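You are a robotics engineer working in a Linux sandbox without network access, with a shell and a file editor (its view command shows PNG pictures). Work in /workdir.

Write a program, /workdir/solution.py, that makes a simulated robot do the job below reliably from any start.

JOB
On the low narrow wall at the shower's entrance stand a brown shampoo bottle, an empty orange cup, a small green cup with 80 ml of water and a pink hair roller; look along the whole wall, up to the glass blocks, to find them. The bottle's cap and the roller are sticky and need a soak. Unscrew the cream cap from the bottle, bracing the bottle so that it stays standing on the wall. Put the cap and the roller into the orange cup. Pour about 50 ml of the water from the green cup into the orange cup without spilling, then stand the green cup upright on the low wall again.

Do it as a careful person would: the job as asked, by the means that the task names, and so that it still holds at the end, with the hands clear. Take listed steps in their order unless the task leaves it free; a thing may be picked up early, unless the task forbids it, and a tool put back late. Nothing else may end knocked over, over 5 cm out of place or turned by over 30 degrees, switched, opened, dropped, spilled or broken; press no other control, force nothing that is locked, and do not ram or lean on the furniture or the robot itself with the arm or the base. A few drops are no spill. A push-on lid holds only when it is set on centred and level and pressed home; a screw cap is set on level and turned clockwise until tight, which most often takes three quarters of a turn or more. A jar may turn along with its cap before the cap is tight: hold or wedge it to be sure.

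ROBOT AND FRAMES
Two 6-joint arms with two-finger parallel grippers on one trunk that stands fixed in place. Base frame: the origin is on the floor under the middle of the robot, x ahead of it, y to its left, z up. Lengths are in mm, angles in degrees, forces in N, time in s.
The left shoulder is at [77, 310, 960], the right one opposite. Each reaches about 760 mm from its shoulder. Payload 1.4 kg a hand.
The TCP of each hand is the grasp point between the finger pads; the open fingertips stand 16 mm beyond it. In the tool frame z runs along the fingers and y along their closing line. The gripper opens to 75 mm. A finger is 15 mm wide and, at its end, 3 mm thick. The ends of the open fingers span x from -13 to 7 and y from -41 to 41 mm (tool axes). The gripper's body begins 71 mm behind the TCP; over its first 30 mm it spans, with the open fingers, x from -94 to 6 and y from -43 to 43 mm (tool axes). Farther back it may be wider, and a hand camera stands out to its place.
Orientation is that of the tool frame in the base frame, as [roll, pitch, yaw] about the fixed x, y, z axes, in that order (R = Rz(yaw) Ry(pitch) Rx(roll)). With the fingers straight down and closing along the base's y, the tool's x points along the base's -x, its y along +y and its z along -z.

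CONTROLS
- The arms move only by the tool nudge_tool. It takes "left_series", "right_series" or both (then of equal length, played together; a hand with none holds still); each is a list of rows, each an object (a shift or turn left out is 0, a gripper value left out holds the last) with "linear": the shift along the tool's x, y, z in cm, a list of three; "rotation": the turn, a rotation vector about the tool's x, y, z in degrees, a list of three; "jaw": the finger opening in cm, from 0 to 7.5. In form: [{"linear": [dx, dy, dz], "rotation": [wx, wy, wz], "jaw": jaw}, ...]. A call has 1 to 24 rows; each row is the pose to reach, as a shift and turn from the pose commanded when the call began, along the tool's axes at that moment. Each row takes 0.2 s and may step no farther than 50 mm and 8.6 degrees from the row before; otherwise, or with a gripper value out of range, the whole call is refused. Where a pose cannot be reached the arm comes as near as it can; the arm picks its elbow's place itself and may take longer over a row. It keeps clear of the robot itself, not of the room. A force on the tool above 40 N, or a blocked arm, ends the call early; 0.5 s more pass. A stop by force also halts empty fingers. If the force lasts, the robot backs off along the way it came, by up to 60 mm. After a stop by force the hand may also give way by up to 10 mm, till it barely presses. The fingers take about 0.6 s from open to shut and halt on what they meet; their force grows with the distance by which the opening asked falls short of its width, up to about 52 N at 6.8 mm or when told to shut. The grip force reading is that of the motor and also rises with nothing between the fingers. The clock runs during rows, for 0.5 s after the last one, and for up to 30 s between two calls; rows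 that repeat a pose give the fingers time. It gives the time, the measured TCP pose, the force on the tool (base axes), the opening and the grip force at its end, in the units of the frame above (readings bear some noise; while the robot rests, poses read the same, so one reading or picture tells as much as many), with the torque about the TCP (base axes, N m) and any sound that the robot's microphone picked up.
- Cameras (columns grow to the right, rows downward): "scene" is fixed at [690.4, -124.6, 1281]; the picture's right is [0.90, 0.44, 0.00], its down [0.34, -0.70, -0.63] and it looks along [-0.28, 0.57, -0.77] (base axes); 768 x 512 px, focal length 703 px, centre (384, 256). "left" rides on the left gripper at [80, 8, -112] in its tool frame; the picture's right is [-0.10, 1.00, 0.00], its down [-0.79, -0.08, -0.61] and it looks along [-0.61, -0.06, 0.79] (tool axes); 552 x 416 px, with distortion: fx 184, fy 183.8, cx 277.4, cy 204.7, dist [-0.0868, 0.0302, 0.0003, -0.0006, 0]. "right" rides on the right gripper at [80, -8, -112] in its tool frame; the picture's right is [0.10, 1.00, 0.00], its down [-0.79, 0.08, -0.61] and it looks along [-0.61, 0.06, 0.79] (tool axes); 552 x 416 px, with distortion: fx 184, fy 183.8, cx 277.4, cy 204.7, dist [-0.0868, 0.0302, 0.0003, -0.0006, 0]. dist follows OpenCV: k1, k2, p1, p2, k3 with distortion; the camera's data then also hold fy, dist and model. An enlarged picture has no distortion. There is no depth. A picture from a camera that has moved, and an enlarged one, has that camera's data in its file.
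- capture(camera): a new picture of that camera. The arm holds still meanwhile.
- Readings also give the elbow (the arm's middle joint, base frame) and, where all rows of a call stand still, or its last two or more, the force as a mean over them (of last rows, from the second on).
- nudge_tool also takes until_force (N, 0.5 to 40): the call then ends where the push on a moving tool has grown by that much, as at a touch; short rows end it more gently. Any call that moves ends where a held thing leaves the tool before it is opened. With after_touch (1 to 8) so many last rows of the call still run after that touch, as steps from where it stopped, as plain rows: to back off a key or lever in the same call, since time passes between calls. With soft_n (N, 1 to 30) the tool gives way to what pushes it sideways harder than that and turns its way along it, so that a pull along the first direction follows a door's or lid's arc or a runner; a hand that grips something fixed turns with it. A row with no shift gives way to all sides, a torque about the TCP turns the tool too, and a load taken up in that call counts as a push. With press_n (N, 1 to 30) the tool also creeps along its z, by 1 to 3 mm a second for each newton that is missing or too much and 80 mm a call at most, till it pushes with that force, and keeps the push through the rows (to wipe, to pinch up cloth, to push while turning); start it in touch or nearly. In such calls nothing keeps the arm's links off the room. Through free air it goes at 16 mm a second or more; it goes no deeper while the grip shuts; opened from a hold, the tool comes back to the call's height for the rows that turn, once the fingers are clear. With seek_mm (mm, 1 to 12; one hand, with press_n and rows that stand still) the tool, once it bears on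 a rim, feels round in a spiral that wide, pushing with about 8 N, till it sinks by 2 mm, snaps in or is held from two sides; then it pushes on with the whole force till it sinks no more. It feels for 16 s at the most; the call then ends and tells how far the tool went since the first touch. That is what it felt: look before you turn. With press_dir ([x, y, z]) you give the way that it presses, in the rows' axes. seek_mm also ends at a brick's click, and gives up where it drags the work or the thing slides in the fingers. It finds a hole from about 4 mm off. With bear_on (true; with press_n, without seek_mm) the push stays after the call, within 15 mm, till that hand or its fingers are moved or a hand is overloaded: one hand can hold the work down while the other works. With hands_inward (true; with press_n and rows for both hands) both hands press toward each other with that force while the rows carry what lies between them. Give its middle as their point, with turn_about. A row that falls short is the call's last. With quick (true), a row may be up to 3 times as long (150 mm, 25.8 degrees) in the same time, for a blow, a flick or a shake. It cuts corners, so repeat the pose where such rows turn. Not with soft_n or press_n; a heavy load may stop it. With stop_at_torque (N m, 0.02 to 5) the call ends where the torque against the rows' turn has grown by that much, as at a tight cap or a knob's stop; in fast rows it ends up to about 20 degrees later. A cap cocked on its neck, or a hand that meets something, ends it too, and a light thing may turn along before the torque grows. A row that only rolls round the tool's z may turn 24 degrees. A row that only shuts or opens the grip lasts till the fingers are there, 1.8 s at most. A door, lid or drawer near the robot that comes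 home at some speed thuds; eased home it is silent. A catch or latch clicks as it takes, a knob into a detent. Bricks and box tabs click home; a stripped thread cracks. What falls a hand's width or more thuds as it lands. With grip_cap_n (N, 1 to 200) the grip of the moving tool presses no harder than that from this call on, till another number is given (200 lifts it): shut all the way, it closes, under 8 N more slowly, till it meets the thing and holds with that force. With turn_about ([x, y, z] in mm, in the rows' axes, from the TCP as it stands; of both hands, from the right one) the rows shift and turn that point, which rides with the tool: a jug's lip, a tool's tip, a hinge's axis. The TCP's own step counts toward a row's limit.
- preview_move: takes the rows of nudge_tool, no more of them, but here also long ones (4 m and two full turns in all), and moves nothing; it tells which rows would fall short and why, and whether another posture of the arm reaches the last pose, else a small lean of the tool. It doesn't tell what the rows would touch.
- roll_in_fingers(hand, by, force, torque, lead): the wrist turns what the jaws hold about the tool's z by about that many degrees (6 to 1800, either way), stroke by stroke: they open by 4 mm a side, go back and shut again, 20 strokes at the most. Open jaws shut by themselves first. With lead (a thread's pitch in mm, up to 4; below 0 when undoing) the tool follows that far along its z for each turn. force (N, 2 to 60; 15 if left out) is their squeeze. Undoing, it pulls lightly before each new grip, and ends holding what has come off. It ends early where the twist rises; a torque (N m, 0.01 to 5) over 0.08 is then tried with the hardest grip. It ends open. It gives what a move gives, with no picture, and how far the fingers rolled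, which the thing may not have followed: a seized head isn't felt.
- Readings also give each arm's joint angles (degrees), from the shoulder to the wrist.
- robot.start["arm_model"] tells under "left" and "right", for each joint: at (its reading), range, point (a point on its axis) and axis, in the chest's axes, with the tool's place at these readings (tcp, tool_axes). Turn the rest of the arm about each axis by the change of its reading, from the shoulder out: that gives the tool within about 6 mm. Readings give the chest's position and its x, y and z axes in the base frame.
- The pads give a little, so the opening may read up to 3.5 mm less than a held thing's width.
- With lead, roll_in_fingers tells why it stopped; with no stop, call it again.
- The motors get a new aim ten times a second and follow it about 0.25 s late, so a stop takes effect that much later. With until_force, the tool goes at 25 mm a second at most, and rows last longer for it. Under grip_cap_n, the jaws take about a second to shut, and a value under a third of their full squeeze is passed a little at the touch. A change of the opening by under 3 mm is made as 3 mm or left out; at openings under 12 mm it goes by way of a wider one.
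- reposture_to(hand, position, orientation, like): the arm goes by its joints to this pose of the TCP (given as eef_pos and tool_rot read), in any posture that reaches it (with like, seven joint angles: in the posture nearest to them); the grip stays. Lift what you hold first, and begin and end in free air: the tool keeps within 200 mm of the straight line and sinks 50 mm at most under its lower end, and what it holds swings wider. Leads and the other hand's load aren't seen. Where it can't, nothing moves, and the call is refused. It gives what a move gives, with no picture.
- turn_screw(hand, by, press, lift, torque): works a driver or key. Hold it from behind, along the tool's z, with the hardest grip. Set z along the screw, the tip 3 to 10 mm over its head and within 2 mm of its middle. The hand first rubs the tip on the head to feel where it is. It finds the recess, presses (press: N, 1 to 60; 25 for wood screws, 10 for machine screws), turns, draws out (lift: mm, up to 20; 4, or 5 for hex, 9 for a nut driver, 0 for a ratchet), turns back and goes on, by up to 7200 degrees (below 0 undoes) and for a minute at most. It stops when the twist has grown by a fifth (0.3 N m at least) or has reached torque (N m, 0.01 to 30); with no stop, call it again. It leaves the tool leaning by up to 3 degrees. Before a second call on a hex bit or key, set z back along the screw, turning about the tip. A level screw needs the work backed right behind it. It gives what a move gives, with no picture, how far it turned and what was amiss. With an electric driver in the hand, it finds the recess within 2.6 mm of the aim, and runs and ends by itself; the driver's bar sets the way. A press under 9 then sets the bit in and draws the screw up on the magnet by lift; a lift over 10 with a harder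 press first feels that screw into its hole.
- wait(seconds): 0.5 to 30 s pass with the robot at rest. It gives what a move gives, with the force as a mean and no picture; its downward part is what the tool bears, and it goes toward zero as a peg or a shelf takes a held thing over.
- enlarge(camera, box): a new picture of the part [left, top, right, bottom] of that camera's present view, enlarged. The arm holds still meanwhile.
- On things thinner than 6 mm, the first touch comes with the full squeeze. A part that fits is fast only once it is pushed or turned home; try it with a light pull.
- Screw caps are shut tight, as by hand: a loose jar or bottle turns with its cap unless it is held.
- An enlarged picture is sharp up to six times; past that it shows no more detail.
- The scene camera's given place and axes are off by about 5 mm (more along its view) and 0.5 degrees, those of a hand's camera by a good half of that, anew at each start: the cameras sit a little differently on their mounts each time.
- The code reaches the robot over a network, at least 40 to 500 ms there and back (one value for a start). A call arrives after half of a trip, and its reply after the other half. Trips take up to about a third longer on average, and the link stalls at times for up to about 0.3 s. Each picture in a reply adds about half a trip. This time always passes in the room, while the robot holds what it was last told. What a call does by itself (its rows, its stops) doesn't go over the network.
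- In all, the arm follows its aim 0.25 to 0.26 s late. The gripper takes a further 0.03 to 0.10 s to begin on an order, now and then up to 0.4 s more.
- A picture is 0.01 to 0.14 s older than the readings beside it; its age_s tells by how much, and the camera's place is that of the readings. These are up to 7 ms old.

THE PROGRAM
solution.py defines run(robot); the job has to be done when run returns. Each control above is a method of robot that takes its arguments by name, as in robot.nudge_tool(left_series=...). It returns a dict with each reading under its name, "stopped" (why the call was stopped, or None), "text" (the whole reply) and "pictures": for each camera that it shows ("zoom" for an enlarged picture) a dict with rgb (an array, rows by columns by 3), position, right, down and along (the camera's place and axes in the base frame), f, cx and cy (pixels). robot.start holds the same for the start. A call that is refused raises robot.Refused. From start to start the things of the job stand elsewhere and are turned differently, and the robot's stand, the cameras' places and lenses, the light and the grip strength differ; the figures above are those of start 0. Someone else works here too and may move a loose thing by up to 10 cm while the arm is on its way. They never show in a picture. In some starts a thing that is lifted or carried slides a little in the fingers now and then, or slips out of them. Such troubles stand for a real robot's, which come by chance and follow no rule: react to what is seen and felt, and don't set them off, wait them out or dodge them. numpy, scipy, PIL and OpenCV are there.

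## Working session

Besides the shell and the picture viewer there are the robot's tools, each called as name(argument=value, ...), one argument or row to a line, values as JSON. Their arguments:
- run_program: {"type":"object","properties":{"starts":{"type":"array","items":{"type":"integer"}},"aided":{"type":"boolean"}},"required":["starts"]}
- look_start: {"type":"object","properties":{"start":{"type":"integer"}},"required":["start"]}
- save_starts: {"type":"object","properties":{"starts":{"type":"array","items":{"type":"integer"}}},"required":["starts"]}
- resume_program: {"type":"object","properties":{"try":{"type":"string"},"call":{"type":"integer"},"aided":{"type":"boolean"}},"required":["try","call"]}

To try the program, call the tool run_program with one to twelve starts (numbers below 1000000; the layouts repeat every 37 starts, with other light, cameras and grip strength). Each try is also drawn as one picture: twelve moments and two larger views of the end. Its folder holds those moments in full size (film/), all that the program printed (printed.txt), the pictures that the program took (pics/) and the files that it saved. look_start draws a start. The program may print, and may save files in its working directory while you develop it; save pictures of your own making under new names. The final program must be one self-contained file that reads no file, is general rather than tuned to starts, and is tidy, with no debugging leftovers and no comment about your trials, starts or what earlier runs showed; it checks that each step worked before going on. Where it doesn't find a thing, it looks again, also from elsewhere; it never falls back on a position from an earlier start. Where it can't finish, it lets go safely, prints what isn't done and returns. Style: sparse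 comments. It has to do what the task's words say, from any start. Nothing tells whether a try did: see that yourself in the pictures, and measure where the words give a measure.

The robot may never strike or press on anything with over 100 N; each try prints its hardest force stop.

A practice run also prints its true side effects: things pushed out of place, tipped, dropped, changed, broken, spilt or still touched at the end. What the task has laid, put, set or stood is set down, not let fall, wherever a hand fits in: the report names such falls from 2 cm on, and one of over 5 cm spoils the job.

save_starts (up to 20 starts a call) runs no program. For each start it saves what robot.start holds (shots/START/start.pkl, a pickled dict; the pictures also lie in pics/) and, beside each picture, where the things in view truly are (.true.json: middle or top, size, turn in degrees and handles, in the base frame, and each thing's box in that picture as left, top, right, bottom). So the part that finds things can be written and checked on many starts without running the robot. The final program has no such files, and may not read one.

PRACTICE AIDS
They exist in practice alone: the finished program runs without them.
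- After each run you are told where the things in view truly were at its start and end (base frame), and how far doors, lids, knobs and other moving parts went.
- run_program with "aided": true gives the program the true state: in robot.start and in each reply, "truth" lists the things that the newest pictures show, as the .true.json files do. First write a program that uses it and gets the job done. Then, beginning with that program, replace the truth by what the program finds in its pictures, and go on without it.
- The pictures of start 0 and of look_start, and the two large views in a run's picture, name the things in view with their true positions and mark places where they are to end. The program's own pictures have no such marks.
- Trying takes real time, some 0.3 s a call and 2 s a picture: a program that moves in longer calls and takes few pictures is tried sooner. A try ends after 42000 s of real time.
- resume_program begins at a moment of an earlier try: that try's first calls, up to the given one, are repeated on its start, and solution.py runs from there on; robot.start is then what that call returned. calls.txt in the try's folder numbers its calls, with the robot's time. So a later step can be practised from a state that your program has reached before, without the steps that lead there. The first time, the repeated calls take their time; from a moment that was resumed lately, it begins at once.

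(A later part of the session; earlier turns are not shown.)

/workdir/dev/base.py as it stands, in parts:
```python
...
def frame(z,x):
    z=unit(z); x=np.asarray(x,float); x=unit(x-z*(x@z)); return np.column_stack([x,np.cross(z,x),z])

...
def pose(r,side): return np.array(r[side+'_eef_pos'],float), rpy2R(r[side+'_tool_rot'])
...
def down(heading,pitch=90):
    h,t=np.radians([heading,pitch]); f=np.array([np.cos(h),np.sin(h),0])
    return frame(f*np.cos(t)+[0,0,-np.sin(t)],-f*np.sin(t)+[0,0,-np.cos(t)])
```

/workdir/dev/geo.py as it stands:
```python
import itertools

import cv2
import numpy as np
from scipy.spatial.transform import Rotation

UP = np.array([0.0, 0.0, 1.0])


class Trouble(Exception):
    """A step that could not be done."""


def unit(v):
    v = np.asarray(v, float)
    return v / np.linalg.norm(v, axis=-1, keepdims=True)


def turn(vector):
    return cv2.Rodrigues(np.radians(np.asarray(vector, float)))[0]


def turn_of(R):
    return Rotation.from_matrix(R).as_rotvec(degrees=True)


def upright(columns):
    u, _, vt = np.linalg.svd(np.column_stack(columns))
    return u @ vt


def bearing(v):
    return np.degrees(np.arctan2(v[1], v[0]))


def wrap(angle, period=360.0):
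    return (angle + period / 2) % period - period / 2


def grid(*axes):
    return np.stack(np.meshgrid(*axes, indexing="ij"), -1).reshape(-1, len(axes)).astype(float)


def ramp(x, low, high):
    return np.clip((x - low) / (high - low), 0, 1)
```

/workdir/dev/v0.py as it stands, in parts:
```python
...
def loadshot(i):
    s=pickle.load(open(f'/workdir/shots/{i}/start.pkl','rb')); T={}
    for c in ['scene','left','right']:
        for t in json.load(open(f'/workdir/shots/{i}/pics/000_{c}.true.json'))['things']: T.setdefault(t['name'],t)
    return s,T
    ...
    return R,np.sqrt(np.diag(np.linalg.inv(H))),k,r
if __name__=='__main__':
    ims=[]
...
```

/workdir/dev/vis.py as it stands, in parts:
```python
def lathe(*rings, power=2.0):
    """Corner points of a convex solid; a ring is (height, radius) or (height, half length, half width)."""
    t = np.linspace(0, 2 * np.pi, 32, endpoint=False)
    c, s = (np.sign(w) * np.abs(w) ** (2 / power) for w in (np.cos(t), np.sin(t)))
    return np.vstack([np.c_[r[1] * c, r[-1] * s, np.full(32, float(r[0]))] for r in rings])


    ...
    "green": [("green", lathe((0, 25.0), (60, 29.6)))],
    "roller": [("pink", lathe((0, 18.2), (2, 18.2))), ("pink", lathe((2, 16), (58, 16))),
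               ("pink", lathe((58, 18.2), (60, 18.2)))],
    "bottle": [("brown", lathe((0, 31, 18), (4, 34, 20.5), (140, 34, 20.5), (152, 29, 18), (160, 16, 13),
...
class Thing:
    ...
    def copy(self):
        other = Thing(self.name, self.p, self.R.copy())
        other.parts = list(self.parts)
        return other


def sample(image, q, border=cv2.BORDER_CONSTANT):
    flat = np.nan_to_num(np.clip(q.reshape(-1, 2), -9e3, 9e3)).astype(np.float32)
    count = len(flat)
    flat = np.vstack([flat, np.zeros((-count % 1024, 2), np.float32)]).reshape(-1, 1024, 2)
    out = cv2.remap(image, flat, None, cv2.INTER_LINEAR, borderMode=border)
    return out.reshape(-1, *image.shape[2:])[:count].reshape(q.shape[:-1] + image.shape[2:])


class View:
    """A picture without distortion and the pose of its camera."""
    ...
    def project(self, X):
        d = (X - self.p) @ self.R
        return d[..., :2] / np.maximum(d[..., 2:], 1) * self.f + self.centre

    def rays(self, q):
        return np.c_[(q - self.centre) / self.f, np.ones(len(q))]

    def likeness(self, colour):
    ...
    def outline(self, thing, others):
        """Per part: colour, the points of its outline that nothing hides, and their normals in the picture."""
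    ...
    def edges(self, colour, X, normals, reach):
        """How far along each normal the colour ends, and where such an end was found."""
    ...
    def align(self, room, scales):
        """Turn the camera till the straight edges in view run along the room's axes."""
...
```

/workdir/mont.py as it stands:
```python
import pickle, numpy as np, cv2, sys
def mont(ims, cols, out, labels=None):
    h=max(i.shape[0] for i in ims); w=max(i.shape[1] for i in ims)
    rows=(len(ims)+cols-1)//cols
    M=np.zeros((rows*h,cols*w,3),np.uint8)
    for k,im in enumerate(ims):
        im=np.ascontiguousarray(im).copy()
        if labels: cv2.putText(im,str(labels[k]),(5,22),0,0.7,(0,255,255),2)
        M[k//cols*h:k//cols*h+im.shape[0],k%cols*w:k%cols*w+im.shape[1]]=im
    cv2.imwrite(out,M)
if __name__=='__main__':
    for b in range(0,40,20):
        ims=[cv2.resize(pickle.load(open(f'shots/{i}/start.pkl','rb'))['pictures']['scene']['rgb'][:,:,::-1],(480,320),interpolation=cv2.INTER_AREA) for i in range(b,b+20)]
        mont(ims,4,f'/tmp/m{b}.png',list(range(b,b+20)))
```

View /tmp/o.png

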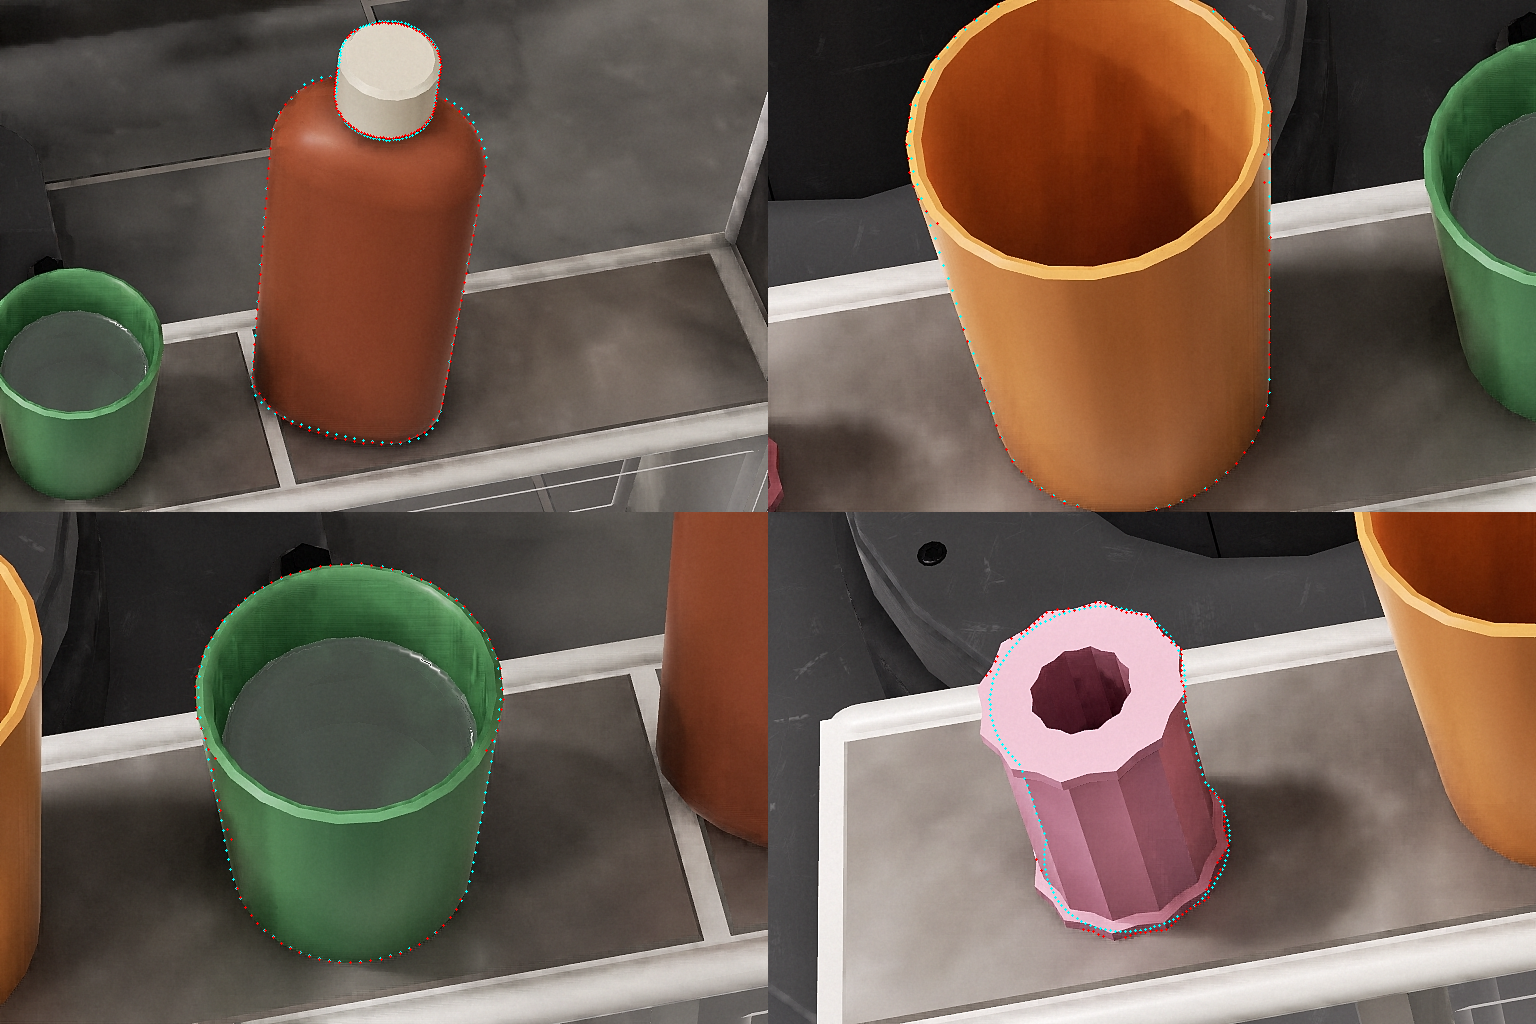

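```bash
cd /workdir/dev && sed -i 's/"roller": \[("pink", lathe((0, 18.2), (2, 18.2))), ("pink", lathe((2, 16), (58, 16))),/"roller": [("pink", lathe((0, 19.4), (2, 19.4))), ("pink", lathe((2, 17.2), (58, 17.2))),/; s/("pink", lathe((58, 18.2), (60, 18.2)))/("pink", lathe((58, 19.4), (60, 19.4)))/' vis.py && cat > fit.py <<'E'
def fit(view, things, leeway, others=(), camera=None, reaches=(8, 5, 3, 2, 2)):
    """Move the things, and the camera if its information matrix is given, till the outlines lie on the edges.

    leeway holds for each thing how far it may shift (mm) and turn (degrees).
    Returns for each thing the share of its outline that matches, and the number of matching points.
    """
    size = 6 * len(things) + 6
    prior = np.diag(np.r_[np.full(6, 1e8), 1 / np.maximum(np.ravel(leeway), 1e-4) ** 2])
    if camera is not None:
        prior[:6, :6] = camera
    moved = np.zeros(size)
    for reach in reaches:
        H, g, matches = prior.copy(), -prior @ moved, []
        for i, thing in enumerate(things):
            hits = total = 0
            scale = view.f / np.linalg.norm(thing.p + 40 * UP - view.p)
            for colour, X, normals in view.outline(thing, [*things, *others]):
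                offset, found = view.edges(colour, X, normals, max(reach, reach * scale))
                d = (X - view.p) @ view.R
                slope = np.c_[normals, -(normals * d[:, :2]).sum(1) / d[:, 2]] * view.f / d[:, 2:] @ view.R.T
                J = np.zeros((len(X), size))
                J[:, :6] = -np.c_[slope, np.radians(np.cross(X - view.p, slope))]
                J[:, 6 * i + 6:6 * i + 12] = np.c_[slope, np.radians(np.cross(X - thing.p, slope))]
                noise = 0.35 + 0.3 * scale
                w = found / (1 + (offset / (noise * reach / 1.5)) ** 2) / noise ** 2 / 3
                H += J.T @ (J * w[:, None])
                g += J.T @ (w * offset)
                hits, total = hits + np.sum(found & (np.abs(offset) < 2 * noise)), total + len(X)
            matches.append((hits / max(total, 1), hits))
        step = np.linalg.solve(H, g)
        moved += step
        for body, change in zip([view, *things], step.reshape(-1, 6)):
            body.p, body.R = body.p + change[:3], turn(change[3:]) @ body.R
    return matches


def resemblance(view, name, spots):
    """How much the picture looks like that thing standing at each of the spots."""
    colour, narrow, wide, height = SIZES[name]
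    side = unit(np.cross(UP, spots - view.p))[:, None]
    rise = np.linspace(0.05, 0.95, 5)[:, None] * height * UP
    like = view.likeness(colour)
    seen = lambda across: sample(like, view.project(spots[:, None] + rise + across * side)).mean(1)
    inside = sum(seen(k * narrow) for k in (-0.85, -0.4, 0.4, 0.85)) / 4
    score = inside - 0.4 * (seen(wide + 7) + seen(-wide - 7))
    if name == "bottle":
        score += 0.2 * sample(view.likeness("cream"), view.project(spots + 178 * UP)) * (inside > 0.1)
    return score


def find(view, model, spots, others=()):
    """The best match for a thing among the spots, or None."""
    score = resemblance(view, model.name, spots)
    best, best_share = None, 0.5
    for _ in range(4):
        k = score.argmax()
        if score[k] < 0.12 or best_share > 0.75:
            break
        score[np.linalg.norm(spots - spots[k], axis=1) < 25] = 0
        for yaw in range(0, 180, 30) if model.name == "bottle" else [0]:
            thing = model.copy()
            thing.p, thing.R = spots[k].copy(), turn(yaw * UP) @ thing.R
            share, hits = fit(view, [thing], [standing(thing, 30)], others, reaches=(12, 8, 5, 3, 2, 2))[0]
            if share > best_share and hits >= 18:
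                best, best_share = thing, share
    return best


def standing(thing, shift):
    return [shift, shift, 0, 0, 0, 2 * shift * (thing.name == "bottle")]


E
cat >> vis.py <<'E'
SIZES = {"orange": ("orange", 28, 34, 95), "green": ("green", 25, 30, 60), "roller": ("pink", 17, 20, 60),
         "bottle": ("brown", 20, 34, 150)}
E
cat > t_find.py <<'E'
from v0 import loadshot
import time,sys
for f in ['geo','vis','fit']: exec(open(f+'.py').read())
np.set_printoptions(precision=1, suppress=True, linewidth=200)
NM={'green':'dosing cup','roller':'heated roller','orange':'rinsing cup','bottle':'shampoo bottle'}
for i in range(40):
    s,T=loadshot(i); t=time.time(); v=View(s['pictures']['scene'])
    v.align(turn([0,0,T['shower ledge']['yaw']]),(1,.6,.4,.3))
    spots=grid(np.arange(200,780,6),np.arange(-400,650,6),[440]); F=[]; out=''; E=[]
    for k,n in NM.items():
        th=find(v,Thing(k,[0,0,0]),spots,F)
        if th is None: out+=f' {k} MISSING'; continue
        F.append(th); E.append(th.p[:2]-T[n]['centre'][:2])
        if k=='bottle': out+=f" yaw {wrap(bearing(th.R[:,0])-T[n]['yaw'],180):.0f}"
    m=fit(v,F,[standing(t_,10) for t_ in F],reaches=(2,))
    E=np.array(E); print(i,np.median(E,0),f'spread {np.abs(E-np.median(E,0)).max():.1f}',[f'{a:.2f}/{b}' for a,b in m],out,f'{time.time()-t:.1f}s')
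E
python3 t_find.py
```

```text
0 [ 1.6 -8.2] spread 3.7 ['0.96/55', '0.93/42', '0.93/69', '0.73/75']  yaw -4 0.5s
1 [ 1.7 -6. ] spread 0.7 ['0.97/60', '0.96/48', '1.00/82', '0.94/113']  yaw -3 0.3s
2 [-2.6 -2.3] spread 3.9 ['0.84/43', '0.98/44', '0.97/72', '0.76/80']  yaw -8 0.3s
3 [-3.5 -0.1] spread 2.0 ['1.00/44', '1.00/37', '1.00/59', '0.96/82']  yaw 2 0.3s
4 [ 8.4 -3.9] spread 0.8 ['0.79/49', '0.98/52', '0.98/81', '0.97/111']  yaw -4 0.3s
5 [-3.6  0.6] spread 1.9 ['1.00/61', '0.69/34', '0.97/77', '0.87/100']  yaw 12 0.3s
6 [-0.  -1.9] spread 0.3 ['1.00/59', '0.98/41', '1.00/76', '0.98/121']  yaw 0 0.3s
7 [1.3 1.8] spread 2.4 ['1.00/33', '0.89/34', '0.97/56', '1.00/71']  yaw 2 0.3s
8 [-3.3 -1.7] spread 1.6 ['1.00/65', '0.94/49', '0.98/82', '0.76/92']  yaw 5 0.3s
9 [-0.9  3.2] spread 0.9 ['1.00/46', '0.92/33', '1.00/61', '0.79/72']  yaw -13 0.3s
10 [ 4.5 -6. ] spread 1.2 ['0.93/56', '0.67/33', '0.96/74', '0.80/90']  yaw 6 0.3s
11 [0.2 0.1] spread 0.4 ['0.98/55', '0.88/35', '1.00/71']  bottle MISSING 0.4s
12 [2.4 0.5] spread 0.9 ['0.96/55', '1.00/44', '1.00/73', '0.67/70']  yaw -7 0.4s
13 [-8.9  7.4] spread 0.4 ['0.95/54', '0.95/70', '0.93/99']  roller MISSING yaw 8 0.3s
14 [-0.5  1.1] spread 2.1 ['1.00/60', '0.89/70', '0.83/108']  roller MISSING yaw -1 0.3s
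15 [-3.8 -3.6] spread 1.0 ['0.96/43', '0.59/22', '0.88/52', '0.72/60']  yaw 7 0.5s
16 [-7.6  2.9] spread 1.6 ['1.00/43', '0.97/32', '0.94/51', '0.88/71']  yaw 7 0.3s
17 [-0.   0.7] spread 1.3 ['0.89/50', '0.98/44', '0.93/69', '0.75/86']  yaw -7 0.4s
18 [ 0.2 -7. ] spread 1.0 ['0.80/39', '1.00/37', '1.00/63', '0.63/65']  yaw 6 0.4s
19 [1.8 7.4] spread 3.0 ['1.00/48', '0.95/40', '1.00/66', '0.99/90']  yaw -3 0.3s
20 [ 5.6 -1.8] spread 1.8 ['0.96/55', '1.00/41', '1.00/70', '0.59/69']  yaw -25 0.4s
21 [-7.4 -2.6] spread 0.7 ['0.97/60', '0.89/41', '0.99/77', '0.91/107']  yaw -6 0.3s
22 [ 0.3 -2.9] spread 0.5 ['1.00/69', '0.95/53', '0.93/86', '0.95/127']  yaw -3 0.3s
23 [-4.6 -3.3] spread 0.7 ['1.00/46', '0.95/36', '0.93/57', '0.93/82']  yaw 6 0.3s
24 [ 6.3 -2.6] spread 0.6 ['1.00/62', '0.88/42', '1.00/78', '0.98/127']  yaw 1 0.3s
25 [-2.9  0.6] spread 0.3 ['0.97/59', '0.98/47', '1.00/79', '0.78/86']  yaw 7 0.3s
26 [ 5.6 -0.1] spread 0.8 ['0.98/63', '1.00/55', '1.00/85']  bottle MISSING 0.4s
27 [-6.8  4.6] spread 1.2 ['1.00/63', '0.62/32', '0.84/69', '0.82/99']  yaw 4 0.3s
28 [-1.5  3.3] spread 1.7 ['1.00/62', '1.00/78', '0.82/103']  roller MISSING yaw -6 0.3s
29 [-5.1 -2.5] spread 1.1 ['0.95/63', '0.86/49', '0.93/84', '0.99/132']  yaw 2 0.3s
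30 [-4.7  0.8] spread 1.4 ['1.00/66', '0.78/46', '0.96/89', '0.82/104']  yaw -10 0.3s
31 [-3.8  0.6] spread 1.6 ['0.96/43', '0.63/24', '0.95/57', '0.88/77']  yaw 4 0.3s
32 [-2.3 -2. ] spread 1.2 ['1.00/19', '0.83/25', '1.00/39', '0.79/49']  yaw 8 0.3s
33 [ 3.9 -7.8] spread 0.4 ['0.83/39', '1.00/34', '0.98/61']  bottle MISSING 0.4s
34 [-3.9 -0.6] spread 0.7 ['1.00/34', '0.95/39', '0.92/54', '1.00/86']  yaw -4 0.3s
35 [-2.5 -6.5] spread 0.3 ['0.98/52', '1.00/41', '1.00/68', '0.95/92']  yaw -7 0.3s
36 [5.  0.3] spread 2.0 ['0.92/47', '1.00/51', '1.00/68', '1.00/94']  yaw 11 0.3s
37 [-2.4  2.4] spread 0.6 ['1.00/50', '1.00/47', '0.92/68', '0.98/92']  yaw -8 0.3s
38 [-3.7 -3.6] spread 0.4 ['1.00/45', '1.00/36', '0.97/58', '0.97/84']  yaw 1 0.3s
39 [1.2 1.6] spread 1.7 ['0.96/52', '0.87/41', '0.92/68', '0.95/88']  yaw -5 0.3s
```

```bash
cd /workdir/dev && cat > t_dbg.py <<'E'
from v0 import loadshot
import time,sys
for f in ['geo','vis','fit']: exec(open(f+'.py').read())
np.set_printoptions(precision=2, suppress=True, linewidth=200)
NM={'green':'dosing cup','roller':'heated roller','orange':'rinsing cup','bottle':'shampoo bottle'}
def draw(v,th,others,S=4,half=55):
    c=v.project(th.p+th.R@[0,0,SIZES[th.name][3]*.6]); 
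    M=np.array([[S,0,S*(half-c[0])],[0,S,S*(half-c[1])]])
    im=cv2.warpAffine(v.raw[:,:,::-1],M,(2*half*S,2*half*S),flags=cv2.INTER_CUBIC)
    tr=lambda q:tuple(int(a) for a in (M@[q[0],q[1],1]).round())
    for col,X,n in v.outline(th,others):
        o,ok=v.edges(col,X,n,3)
        for q,oo,kk,nn in zip(v.project(X),o,ok,n):
            cv2.circle(im,tr(q),1,(255,255,0),-1)
            if kk: cv2.circle(im,tr(q+oo*nn),2,(0,0,255),-1)
    return im
if __name__=='__main__':
  ims=[]
  for i,k in [(13,'roller'),(14,'roller'),(28,'roller'),(15,'roller'),(11,'bottle'),(26,'bottle'),(33,'bottle'),(20,'bottle')]:
    s,T=loadshot(i); v=View(s['pictures']['scene'])
    v.align(turn([0,0,T['shower ledge']['yaw']]),(1,.6,.4,.3))
    th=Thing(k,T[NM[k]]['centre'][:2]+[440],turn([0,0,T[NM[k]]['yaw']]))
    print(i,fit(v,[th],[[30,30,0,0,0,0]],reaches=(12,8,5,3,2,2)),resemblance(v,k,th.p[None]))
    if k=='roller': print(sample(v.hsv,v.project(th.p+np.array([[13,0,60],[17,0,30],[0,17,30],[0,-17,30],[0,35,0]]))).tolist())
    ims.append(draw(v,th,[],*((5,40) if k=='roller' else (2,100))))
  sys.path.insert(0,'/workdir'); from mont import mont
  mont(ims,4,'/tmp/o.png')
  for k,pts in [('roller',[[13,0,60],[0,0,8]]),('orange',[[0,0,20],[0,0,88]]),('bottle',[[0,0,2],[0,0,150],[0,0,186],[0,0,165]]),('green',[[0,0,5]])]:
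    H=[]
    for i in range(40):
        s,T=loadshot(i); v=View(s['pictures']['scene']); v.align(turn([0,0,T['shower ledge']['yaw']]),(1,.6,.4,.3))
        th=Thing(k,T[NM[k]]['centre'][:2]+[440],turn([0,0,T[NM[k]]['yaw']]))
        fit(v,[th],[[30,30,0,0,0,0]],reaches=(12,8,5,3,2,2))
        H.append(sample(v.hsv,v.project(th.p+np.array(pts))))
    H=np.array(H); H[...,0]=wrap(H[...,0]-50)+50
    for j,p in enumerate(pts): print(k,p,np.percentile(H[:,j],[3,50,97],axis=0).T.round(2).tolist())
E
python3 t_dbg.py 2>&1 | sed -E 's/([0-9]\.[0-9]{2})[0-9]+/\1/g'
```

```text
13 [(np.float64(0.19), np.int64(9))] [0.73]
[[342.74, 0.35, 170.88], [339.96, 0.32, 179.86], [352.35, 0.41, 133.74], [344.36, 0.18, 169.12], [20.57, 0.21, 92.43]]
14 [(np.float64(0.5), np.int64(24))] [0.61]
[[262.40, 0.08, 252.48], [338.92, 0.33, 176.32], [67.99, 0.54, 110.85], [333.77, 0.28, 193.04], [19.06, 0.31, 68.00]]
28 [(np.float64(0.5), np.int64(23))] [0.62]
[[287.03, 0.09, 245.44], [340.52, 0.37, 153.25], [357.10, 0.52, 104.41], [339.10, 0.36, 161.07], [16.79, 0.22, 64.74]]
15 [(np.float64(0.61), np.int64(22))] [0.76]
[[294.91, 0.08, 237.85], [342.43, 0.35, 170.22], [350.23, 0.28, 140.40], [337.81, 0.18, 203.07], [21.05, 0.29, 60.20]]
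11 [(np.float64(0.54), np.int64(67))] [0.19]
26 [(np.float64(0.93), np.int64(118))] [0.38]
33 [(np.float64(0.39), np.int64(39))] [0.35]
20 [(np.float64(0.66), np.int64(80))] [0.55]
roller [13, 0, 60] [[-84.54, -30.04, -17.55], [0.06, 0.14, 0.31], [177.23, 233.67, 252.46]]
roller [0, 0, 8] [[-25.96, -17.89, -10.78], [0.24, 0.38, 0.51], [65.22, 152.83, 217.2]]
orange [0, 0, 20] [[23.48, 25.15, 35.97], [0.51, 0.71, 0.81], [86.42, 150.65, 224.63]]
orange [0, 0, 88] [[15.05, 18.84, 23.46], [0.81, 0.93, 0.96], [57.18, 101.6, 159.03]]
bottle [0, 0, 2] [[14.08, 17.01, 98.06], [0.05, 0.65, 0.73], [67.65, 106.79, 188.71]]
bottle [0, 0, 150] [[15.14, 21.19, 67.8], [0.08, 0.36, 0.64], [60.74, 144.67, 211.33]]
bottle [0, 0, 186] [[39.53, 51.89, 130.47], [0.02, 0.07, 0.12], [192.23, 219.48, 252.12]]
bottle [0, 0, 165] [[38.05, 45.3, 67.99], [0.04, 0.1, 0.2], [121.56, 194.71, 237.43]]
green [0, 0, 5] [[115.82, 128.22, 134.78], [0.28, 0.41, 0.47], [40.09, 93.52, 133.17]]
```

View /tmp/o.png

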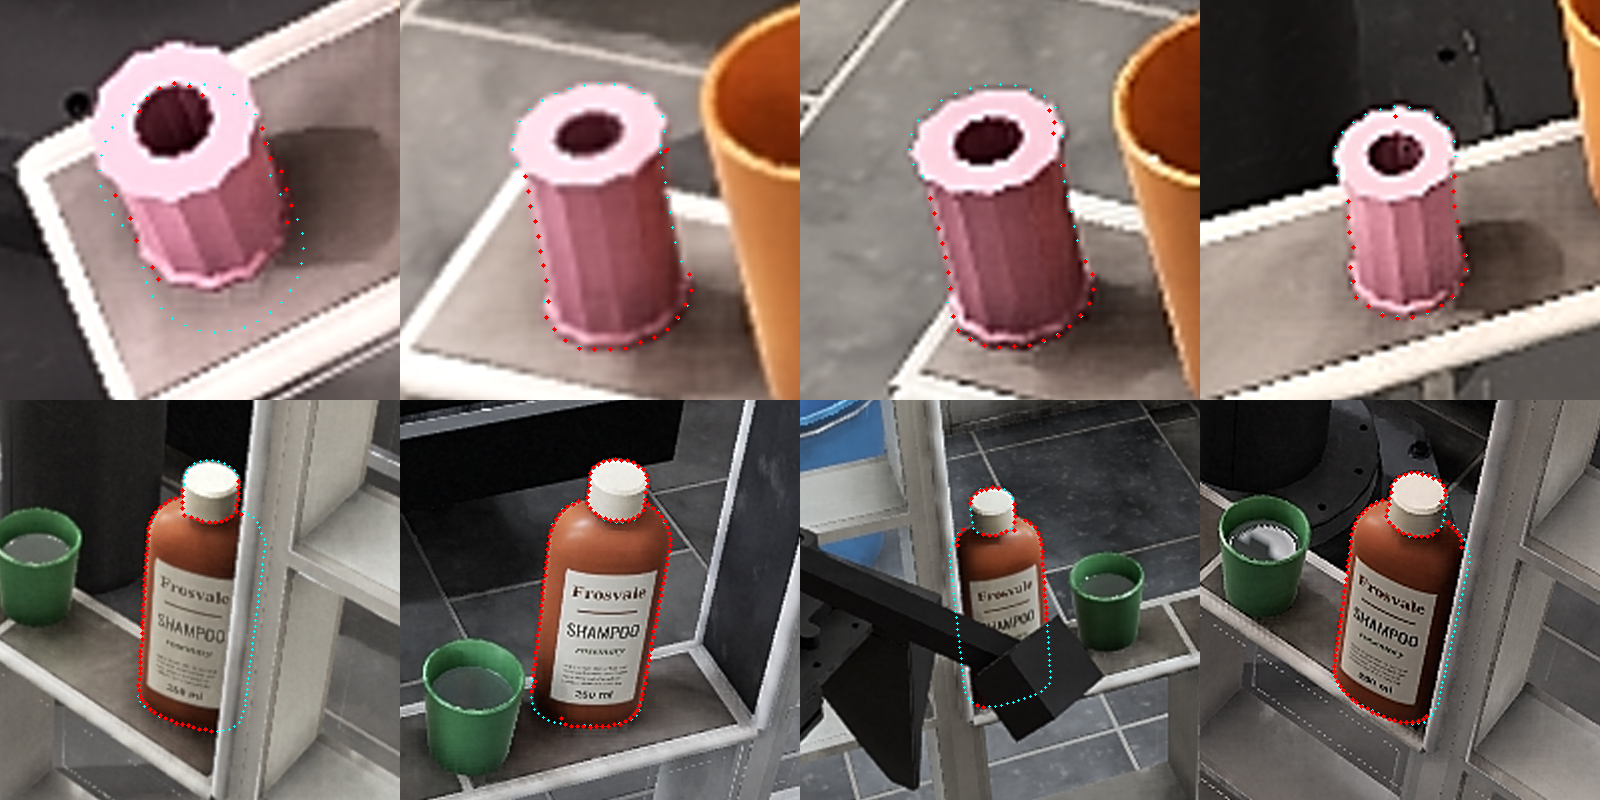

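```bash
cd /workdir/dev && cat > /tmp/v.py <<'E'
import sys; sys.path.insert(0,'/workdir/dev'); sys.path.insert(0,'/workdir')
from v0 import loadshot
from mont import mont
for f in ['geo','vis','fit']: exec(open('/workdir/dev/'+f+'.py').read())
ims=[]
for i in [32,3,16,17]:
    s,T=loadshot(i); v=View(s['pictures']['scene']); v.align(turn([0,0,T['shower ledge']['yaw']]),(1,.6,.4,.3))
    im=((v.raw[:,:,::-1]/255.)**.6*255).astype(np.uint8).copy()
    def box(lo,hi,R=np.eye(3),o=np.zeros(3),col=(0,255,0)):
        P=grid(*zip(lo,hi))
        for a,b in itertools.combinations(P,2):
            if (a!=b).sum()==1:
                X=(a+np.linspace(0,1,60)[:,None]*(b-a))@R.T+o
                X=X[(X-v.p)@v.R[:,2]>50]
                for q in v.project(X): cv2.circle(im,tuple(int(c) for c in np.clip(q.round(),-9999,9999)),1,col,-1)
    box([-120,-420,833],[160,420,893])
    L=T['shower ledge']; R=turn([0,0,L['yaw']+90])
    box([-1020,-920,0],[-410,-315,850],R,np.array(L['top'][:2]+[0]),(0,0,255))
    box([245,-42,0],[1000,42,1500],R,np.array(L['top'][:2]+[0]),(255,0,255))
    box([-400,560,0],[900,1000,880],R,np.array(L['top'][:2]+[0]),(0,255,255))
    ims.append(im)
mont(ims,2,'/tmp/o.png')
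E
python3 /tmp/v.py
```

```text
(no output)
```

View /tmp/o.png

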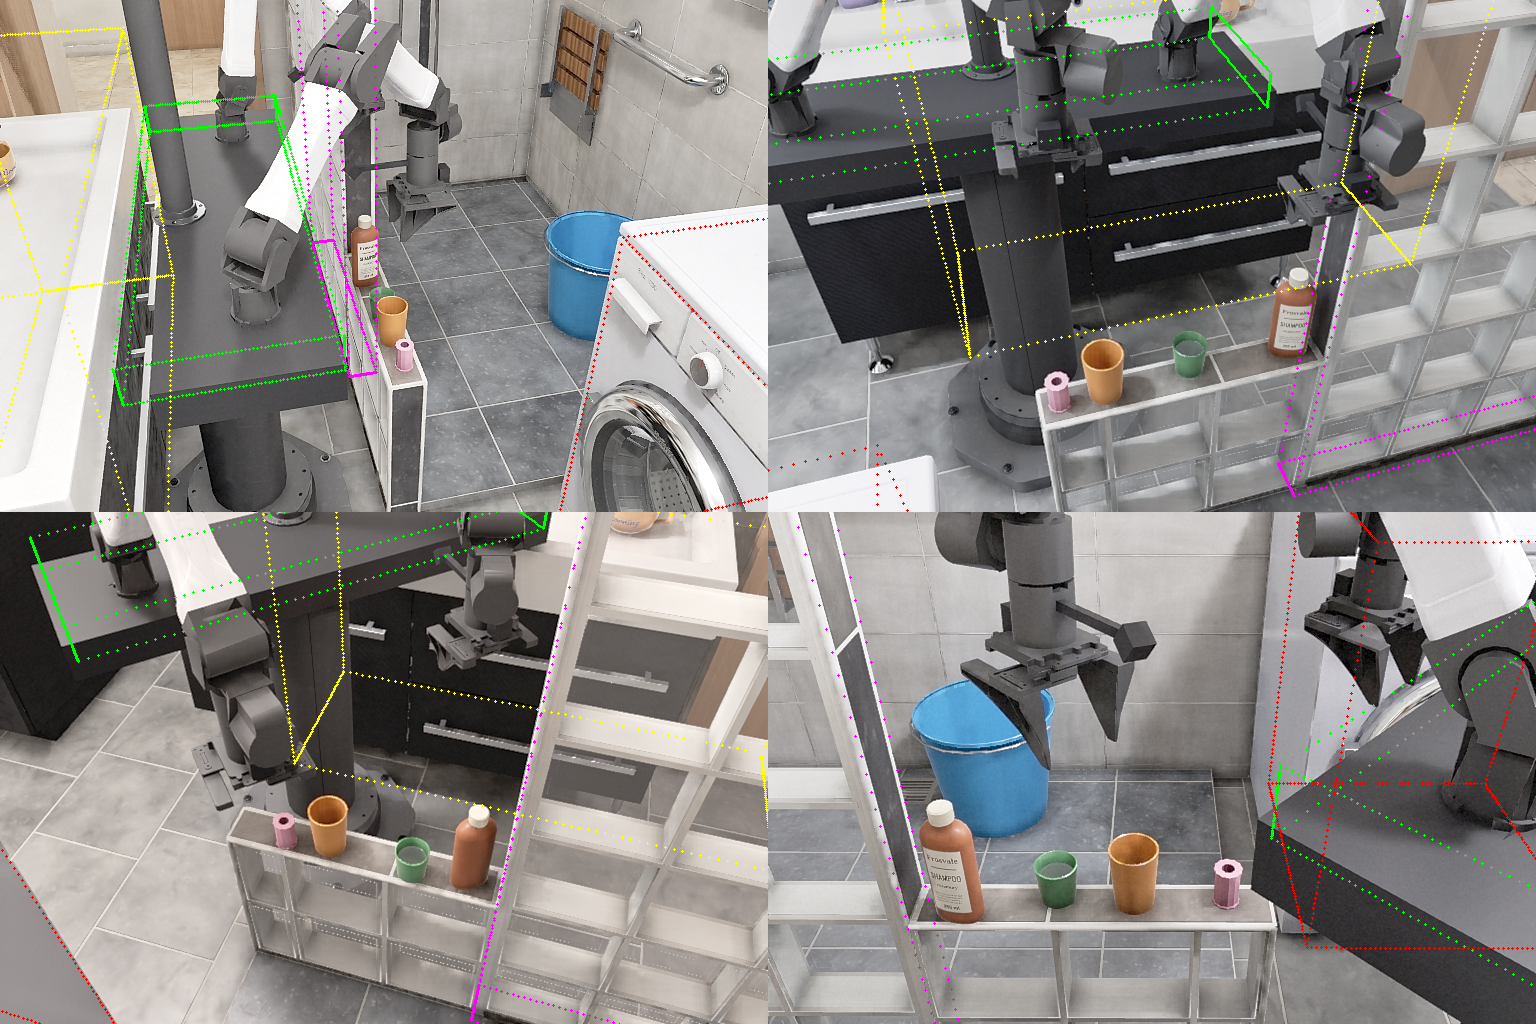

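```bash
cd /workdir/dev && cat > /tmp/v.py <<'E'
import sys; sys.path.insert(0,'/workdir/dev'); sys.path.insert(0,'/workdir')
from v0 import loadshot
for f in ['geo','vis','fit']: exec(open('/workdir/dev/'+f+'.py').read())
V={};TT={}
for i in [32,3,16,17]:
    s,T=loadshot(i); v=View(s['pictures']['scene']); v.align(turn([0,0,T['shower ledge']['yaw']]),(1,.6,.4,.3)); V[i]=v; TT[i]=T
def tri(*obs,wall=False):
    A=np.zeros((3,3)); b=np.zeros(3)
    for i,x,y in obs:
        v=V[i]; d=unit(v.R@v.rays(np.array([[x,y]]))[0]); p=v.p
        if wall:
            L=TT[i]['shower ledge']; R=turn([0,0,L['yaw']+90]); d=R.T@d; p=R.T@(p-np.array(L['top'][:2]+[0]))
        M=np.eye(3)-np.outer(d,d); A+=M; b+=M@p
    return np.linalg.solve(A,b).round()
print(tri((32,343,372),(16,76,133)),tri((32,348,402),(16,90,156)),tri((32,166,396),(16,33,55)))
print(tri((32,278,114),(17,489,308),(3,497,83)))
print('machine',tri((32,622,223),(3,163,457),wall=True))
E
python3 /tmp/v.py
```

```text
[ 152. -422.  844.] [ 154. -420.  795.] [ -67. -436.  862.]
[160. 422. 857.]
machine [-364. -340.  847.]
```

```bash
cd /workdir/dev && cat > kin.py <<'E'
def hand_solids(opening):
    """Convex pieces of the hand in its tool frame."""
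    block = lambda x, y, z: grid(x, y, z)
    solids = [block((-94, 6.5), (-43, 43), (-86, -62)), block((-94, -72), (-12, 12), (-107, -86)),
              lathe((-192, 29), (-86, 29)) + [-44.5, 0, 0]]
    for side in (1, -1):
        for profile in ([(6.5, 16, 3), (-6.5, 16, 3), (6.5, -10, 7), (-29, -10, 7)],
                        [(6.5, -10, 7), (-29, -10, 7), (6.5, -50, 22), (-68, -50, 22)],
                        [(6.5, -50, 22), (-58, -40, 18), (-94, -52, 22), (-94, -70, 22), (6.5, -70, 22)]):
            solids.append(np.array([(x, side * (opening / 2 + k * thick), z)
                                    for x, z, thick in profile for k in (0, 1)]))
    return solids


@functools.lru_cache
def hand_points(opening):
    """Points strewn over the hand's surface, with its camera."""
    points = []
    for solid in hand_solids(opening) + [grid((68, 100), (-19, 19), (-134, -101)), grid((-15, 70), (-12, 12), (-124, -114))]:
        hull = ConvexHull(solid)
        for corners in solid[hull.simplices]:
            n = int(np.linalg.norm(corners - np.roll(corners, 1, 0), axis=1).max() / 8) + 1
            points += [np.array([i, j, n - i - j]) @ corners / n for i in range(n + 1) for j in range(n + 1 - i)]
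    points = np.array(points)
    cell = np.where(points[:, 2:] > -30, 5, 13)
    order = np.argsort(-np.linalg.norm(points - [-25, 0, -60], axis=1))
    return points[order][np.unique(np.c_[np.floor(points / cell), cell][order], axis=0, return_index=True)[1]]


class Chain:
    """Closed-form kinematics. The angles are heading, shoulder, elbow, wrist pitch, wrist swing and roll."""

    def __init__(self, model, chest):
        at, point = model["at"], np.array(model["point"]) + chest
        axes = np.array(model["tool_axes"])
        self.base = np.r_[point[0, :2], point[1, 2]]
        self.lead = np.linalg.norm(point[1] - self.base)
        self.upper = np.linalg.norm(point[3] - point[1])
        fore = point[4] - point[3]
        self.fore = np.linalg.norm(fore)
        self.crook = at[1] + at[3] - np.degrees(np.arccos(fore[2] / self.fore))
        swing_axis = np.array(model["axis"][5])
        wrist = point[5] + swing_axis * ((point[4] - point[5]) @ swing_axis)
        self.wrist = np.linalg.norm(wrist - point[4])
        self.tool = axes @ (np.array(model["tcp"]) + chest - wrist) * [1, 0, 1]
        span = np.array(model["range"])
        self.low = np.r_[-110, span[1, 0], self.crook, span[4, 0], span[5, 0] - 90, span[6, 0]]
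        self.high = np.r_[110, span[1, 1], span[3, 1], span[4, 1], span[5, 1] - 90, span[6, 1]]

    @staticmethod
    def plane(heading):
        ahead = np.stack([np.cos(heading), np.sin(heading), 0 * heading], -1)
        return ahead, np.cross(UP, ahead), lambda a: ahead * np.sin(a)[..., None] + UP * np.cos(a)[..., None]

    def forward(self, q):
        """Tool position and axes, and the joints' places and axes."""
        heading, shoulder, elbow, pitch, swing, roll = np.moveaxis(np.radians(q), -1, 0)
        ahead, left, along = self.plane(heading)
        S = self.base + self.lead * ahead
        E = S + self.upper * along(shoulder)
        K = E + self.fore * along(shoulder + elbow - np.radians(self.crook))
        d, n = along(shoulder + elbow + pitch), along(shoulder + elbow + pitch + np.pi / 2)
        W = K + self.wrist * d
        z = d * np.cos(swing)[..., None] + left * np.sin(swing)[..., None]
        x = n * np.cos(roll)[..., None] + np.cross(z, n) * np.sin(roll)[..., None]
        R = np.stack([x, np.cross(z, x), z], -1)
        places = np.stack([self.base + 0 * S, S, E, K, W, W], -2)
        return W + R @ self.tool, R, places, np.stack([UP + 0 * S, left, left, left, n, z], -2)

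    def inverse(self, p, R):
        """The angles for tool poses, and by how many degrees they keep inside their ranges."""
        W = p - R @ self.tool - self.base
        heading = np.arctan2(W[..., 1], W[..., 0])
        ahead, left, along = self.plane(heading)
        x, z = R[..., 0], R[..., 2]
        dot = lambda a, b: (a * b).sum(-1)
        swing = np.arcsin(np.clip(dot(z, left), -1, 1))
        tilt = np.pi + np.arctan2(-dot(z, ahead), -z[..., 2])
        n = along(tilt + np.pi / 2)
        roll = np.arctan2(dot(x, np.cross(z, n)), dot(x, n))
        K = W - self.wrist * along(tilt) - self.lead * ahead
        cosine = (dot(K, K) - self.upper ** 2 - self.fore ** 2) / (2 * self.upper * self.fore)
        bend = np.arccos(np.clip(cosine, -1, 1))
        shoulder = np.arctan2(dot(K, ahead), K[..., 2]) - np.arctan2(
            self.fore * np.sin(bend), self.upper + self.fore * np.cos(bend))
        elbow = bend + np.radians(self.crook)
        q = np.degrees(np.stack([heading, shoulder, elbow, tilt - shoulder - elbow, swing, roll], -1))
        room = np.minimum(q - self.low - [0, 0, 12, 0, 0, 0], self.high - q).min(-1)
        return q, room - 200 * np.maximum(cosine - 1, 0)

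    def links(self, q):
        """Centres and radii of balls that fill the arm's links."""
        _, _, places, axes = self.forward(q)
        S, E, K, W = (places[..., i, :] for i in (1, 2, 3, 4))
        back = axes[..., 4, :]
        knee = E - 60 * np.cross(axes[..., 1, :], unit(K - E))
        balls = [(S + k * (E - S), 30) for k in np.linspace(0.2, 0.9, 8)] + [(E, 40), (knee, 40)]
        balls += [(knee + k * (K - knee), 32) for k in np.linspace(0.15, 0.85, 6)]
        balls += [(K, 42), (K - 40 * back, 32), ((K + W) / 2 - 45 * back, 32), (W - 45 * back, 35)]
        return np.stack([b[0] for b in balls], -2), np.array([b[1] for b in balls], float)


def box_distance(X, low, high):
    d = np.maximum(np.array(low) - X, X - np.array(high))
    return np.linalg.norm(np.maximum(d, 0), axis=-1) + np.minimum(d.max(-1), 0)


def aim(heading, pitch, roll=0.0):
    """Tool axes with the fingers pointing toward heading, pitch degrees below level, the camera underneath."""
    angles = np.stack(np.broadcast_arrays(heading, 90.0 + np.asarray(pitch), roll), -1)
    return Rotation.from_euler("ZYZ", angles.reshape(-1, 3), degrees=True).as_matrix().reshape(
        angles.shape[:-1] + (3, 3))


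E
sed -i 's/^import itertools/import functools\nimport itertools/; s/^from scipy.spatial.transform import Rotation/from scipy.spatial import ConvexHull, cKDTree\nfrom scipy.spatial.transform import Rotation/' geo.py
cat > /tmp/v.py <<'E'
import sys,time; sys.path.insert(0,'/workdir/dev'); sys.path.insert(0,'/workdir')
from base import *
for f in ['geo','vis','fit','kin']: exec(open('/workdir/dev/'+f+'.py').read())
D=pickle.load(open('/workdir/runs/005_start1/D.pkl','rb')); st=D[0][2]
C={s:Chain(st['arm_model'][s],np.array(st['chest position'])) for s in ['left','right']}
for c in C.values(): print(c.__dict__)
for side,tag,o,c in D[4::4]:
    p,R=pose(o,side); q,room=C[side].inverse(p,R); pp,RR,P,A=C[side].forward(q)
    print(tag,q,o[side+'_joint angles'],room.round(),np.abs(pp-p).max().round(3),np.abs(RR-R).max().round(4),P[2],o[side+'_elbow'])
print(aim(30,60)-down(30,60))
t=time.time(); print(hand_points(75).shape,time.time()-t)
E
python3 /tmp/v.py
```

```text
{'base': array([ 60. , 300. , 959.9]), 'lead': np.float64(19.957204213015405), 'upper': np.float64(263.9724606848222), 'fore': np.float64(252.14315378371862), 'crook': np.float64(13.764544203729884), 'wrist': np.float64(74.00140054524056), 'tool': array([ 43.9,  -0. , 166.3]), 'low': array([-110. ,  -88. ,   13.8,  -88. ,  -88. , -118. ]), 'high': array([110., 118., 175.,  88.,  88., 118.])}
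{'base': array([  60. , -300. ,  959.9]), 'lead': np.float64(19.990247622278236), 'upper': np.float64(264.02435493719133), 'fore': np.float64(252.22519699665216), 'crook': np.float64(13.758271699065531), 'wrist': np.float64(74.05077766913092), 'tool': array([ 44. ,   0. , 166.3]), 'low': array([-110. ,  -88. ,   13.8,  -88. ,  -88. , -118. ]), 'high': array([110., 118., 175.,  88.,  88., 118.])}
b0 [ -5.6  42.8 118.   19.7  -0.3  -5.4] [5.6, 42.8, 0.0, 118.0, 19.6, 89.7, 5.4] 57.0 0.0 0.0 [ 258.4  280.4 1153.5] [257.9, 280.0, 1153.9]
b2 [  0.5  49.6 122.7   8.5  -0.1 -58.8] [-0.5, 49.6, 0.0, 122.7, 8.5, 89.9, 58.9] 52.0 0.0 0.0 [ 281.   302.1 1131. ] [281.1, 302.1, 1130.9]
g0 [-41.2  50.7 144.6 -39.4  18.8 -36.9] [41.2, 50.7, 0.0, 144.6, -39.4, 108.8, 36.9] 30.0 0.0 0.0 [ 228.6  152.4 1127.2] [228.9, 152.0, 1127.0]
o1 [-38.2  67.4 112.8 -19.1   2.6  -8.2] [38.2, 67.4, 0.0, 112.8, -19.2, 92.6, 8.2] 51.0 0.0 0.0 [ 267.3  137.  1061.2] [267.0, 136.9, 1060.9]
r1 [-45.1  67.5  70.1  41.9   0.4 -15. ] [45.1, 67.6, 0.0, 70.1, 41.9, 90.4, 15.0] 44.0 0.0 0.0 [ 246.3  113.1 1060.8] [246.0, 112.9, 1060.9]
r2 [40.5 78.1 75.1 26.3  0.  40.1] [40.5, 78.1, 0.0, 75.0, 26.3, 90.0, 40.1] 40.0 0.0 0.0 [ 271.6 -119.2 1014.6] [272.0, -119.2, 1014.0]
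o3 [ 58.6  81.6 113.  -85.3   0.4  -0. ] [58.7, 81.7, 0.0, 112.9, -85.3, 89.6, 0.0] 3.0 0.0 0.0 [206.3 -59.8 998.3] [205.9, -60.1, 998.1]
[[-0. -0. -0.]
 [-0.  0. -0.]
 [ 0.  0. -0.]]
(787, 3) 0.05860161781311035
```

```bash
cd /workdir/dev && cat > e4.py <<'E'
import pickle
NM={'green':'dosing cup','roller':'heated roller','orange':'rinsing cup','bottle':'shampoo bottle'}
def run(robot):
    r=robot.start; T={t['name']:t for t in r['truth']}; D=[]
    L=T['shower ledge']; RW=turn([0,0,L['yaw']+90]); O=np.array(L['top'])
    things=[Thing(k,T[n]['centre'][:2]+[440],turn([0,0,T[n]['yaw']])) for k,n in NM.items()]
    C={s:Chain(r['arm_model'][s],np.array(r['chest position'])) for s in ['left','right']}
    pose=lambda o,s:(np.array(o[s+'_eef_pos']),Rotation.from_euler('xyz',o[s+'_tool_rot'],degrees=True).as_matrix())
    cmd={s:pose(r,s) for s in C}; Q={s:C[s].inverse(*cmd[s])[0] for s in C}
    HP=hand_points(75)[::3]
    def cloud(s,q):
        p,R,_,_=C[s].forward(q); B,rad=C[s].links(q)
        return np.concatenate([HP@np.swapaxes(R,-1,-2)+p[...,None,:],B],-2),np.r_[np.zeros(len(HP)),rad]
    def clear(s,q):
        X,rad=cloud(s,q); Y=(X-O)@RW
        d=np.minimum.reduce([box_distance(Y,(-255,-40,-500),(245,40,0)),box_distance(Y,(245,-42,-500),(2000,42,2000)),box_distance(Y,(-1000,-1000,-500),(-360,-310,415)),box_distance(X,(-75,-422,797),(160,422,857))+25])
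        for t in things:
            w,h=SIZES[t.name][2:]; h+=36*(t.name=='bottle')
            d=np.minimum(d,box_distance(np.stack([np.linalg.norm((X-t.p)[...,:2],axis=-1),X[...,2]-440],-1),(-1,0),(w,h)))
        o='left' if s=='right' else 'right'; Z,rz=cloud(o,Q[o])
        d=np.minimum(d,cKDTree(Z).query(X,distance_upper_bound=200)[0]-40)
        return (d-rad).min(-1)
    def go(s,q):
        for tr in range(60):
            via=[] if tr==0 else [(Q[s]+q)/2+rng.normal(size=6)*[15,15,15,15,10,10]]
            W=[Q[s]]+via+[q]; P=[]
            for a,b in zip(W,W[1:]):
                pp,RR,_,_=C[s].forward(a+np.linspace(0,1,21)[:,None]*(b-a))
                n=int(max(np.linalg.norm(np.diff(pp,axis=0),axis=1).max()*20/35,np.linalg.norm(turn_of(RR[1:]@RR[:-1].transpose(0,2,1)),axis=1).max()*20/6.5))+2
                P+=list(a+np.linspace(0,1,n+1)[1:,None]*(b-a))
            P=np.array(P); c=clear(s,P)
            if c.min()>=min(28,c[0]-3) and C[s].inverse(*C[s].forward(P)[:2])[1].min()>1: break
        else: return None
        for k in range(0,len(P),24):
            p0,R0=cmd[s]; pp,RR,_,_=C[s].forward(P[k:k+24])
            o=robot.nudge_tool(**{s+'_series':[{'linear':(R0.T@(p-p0)/10).tolist(),'rotation':turn_of(R0.T@R).tolist()} for p,R in zip(pp,RR)]})
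            cmd[s]=(pp[-1],RR[-1])
            if o['stopped']: print('STOP',o['stopped'])
        Q[s]=q; return o,W[-2]
    rng=np.random.default_rng(int(abs(r['left_eef_pos'][2]*10)))
    cam=View(r['pictures']['scene'])
    for s in C:
        for _ in range(300):
            p=np.array([300,-330 if s=='right' else 400,850])+rng.normal(size=3)*[50,60,20]; q,room=C[s].inverse(p,aim(0,90))
            if room>5 and clear(s,q)>40 and go(s,q): break
    home=dict(Q)
    D.append(('start',r)); D.append(('scenefull',robot.capture(camera='scene')['pictures']['scene']))
    for t in things:
        c=cam.project(t.p+UP*(95 if t.name=='bottle' else 45)); w=cam.f/np.linalg.norm(t.p-cam.p)*(160 if t.name=='bottle' else 105)
        D.append(('scene',t.name,robot.enlarge(camera='scene',box=[int(max(0,c[0]-w)),int(max(0,c[1]-w*2/3)),int(min(768,c[0]+w)),int(min(512,c[1]+w*2/3))])['pictures']['zoom']))
    for s in C:
        n=0
        for _ in range(4000):
            t=things[rng.integers(4)]; h=bearing(t.p-C[s].base)
            pitch=rng.uniform(10,105); R=aim(h+rng.normal()*20,pitch,rng.uniform(-1,1)*(100 if pitch>50 else 25))
            p=t.p+UP*(SIZES[t.name][3]+10)-R[:,2]*rng.uniform(50,140)+rng.normal(size=3)*15
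            q,room=C[s].inverse(p,R)
            if room<5 or clear(s,q)<35: continue
            g=go(s,q)
            if g is None: continue
            o,prev=g
            D.append(('hand',s,q,prev,{k:v for k,v in o.items() if k!='truth'},robot.enlarge(camera=s,box=[0,0,552,416])['pictures']['zoom']))
            n+=1
            if n==16: break
        go(s,home[s])
    pickle.dump(D,open('D.pkl','wb'))
E
cat geo.py vis.py fit.py kin.py e4.py > ../solution.py
```

```text
(no output)
```

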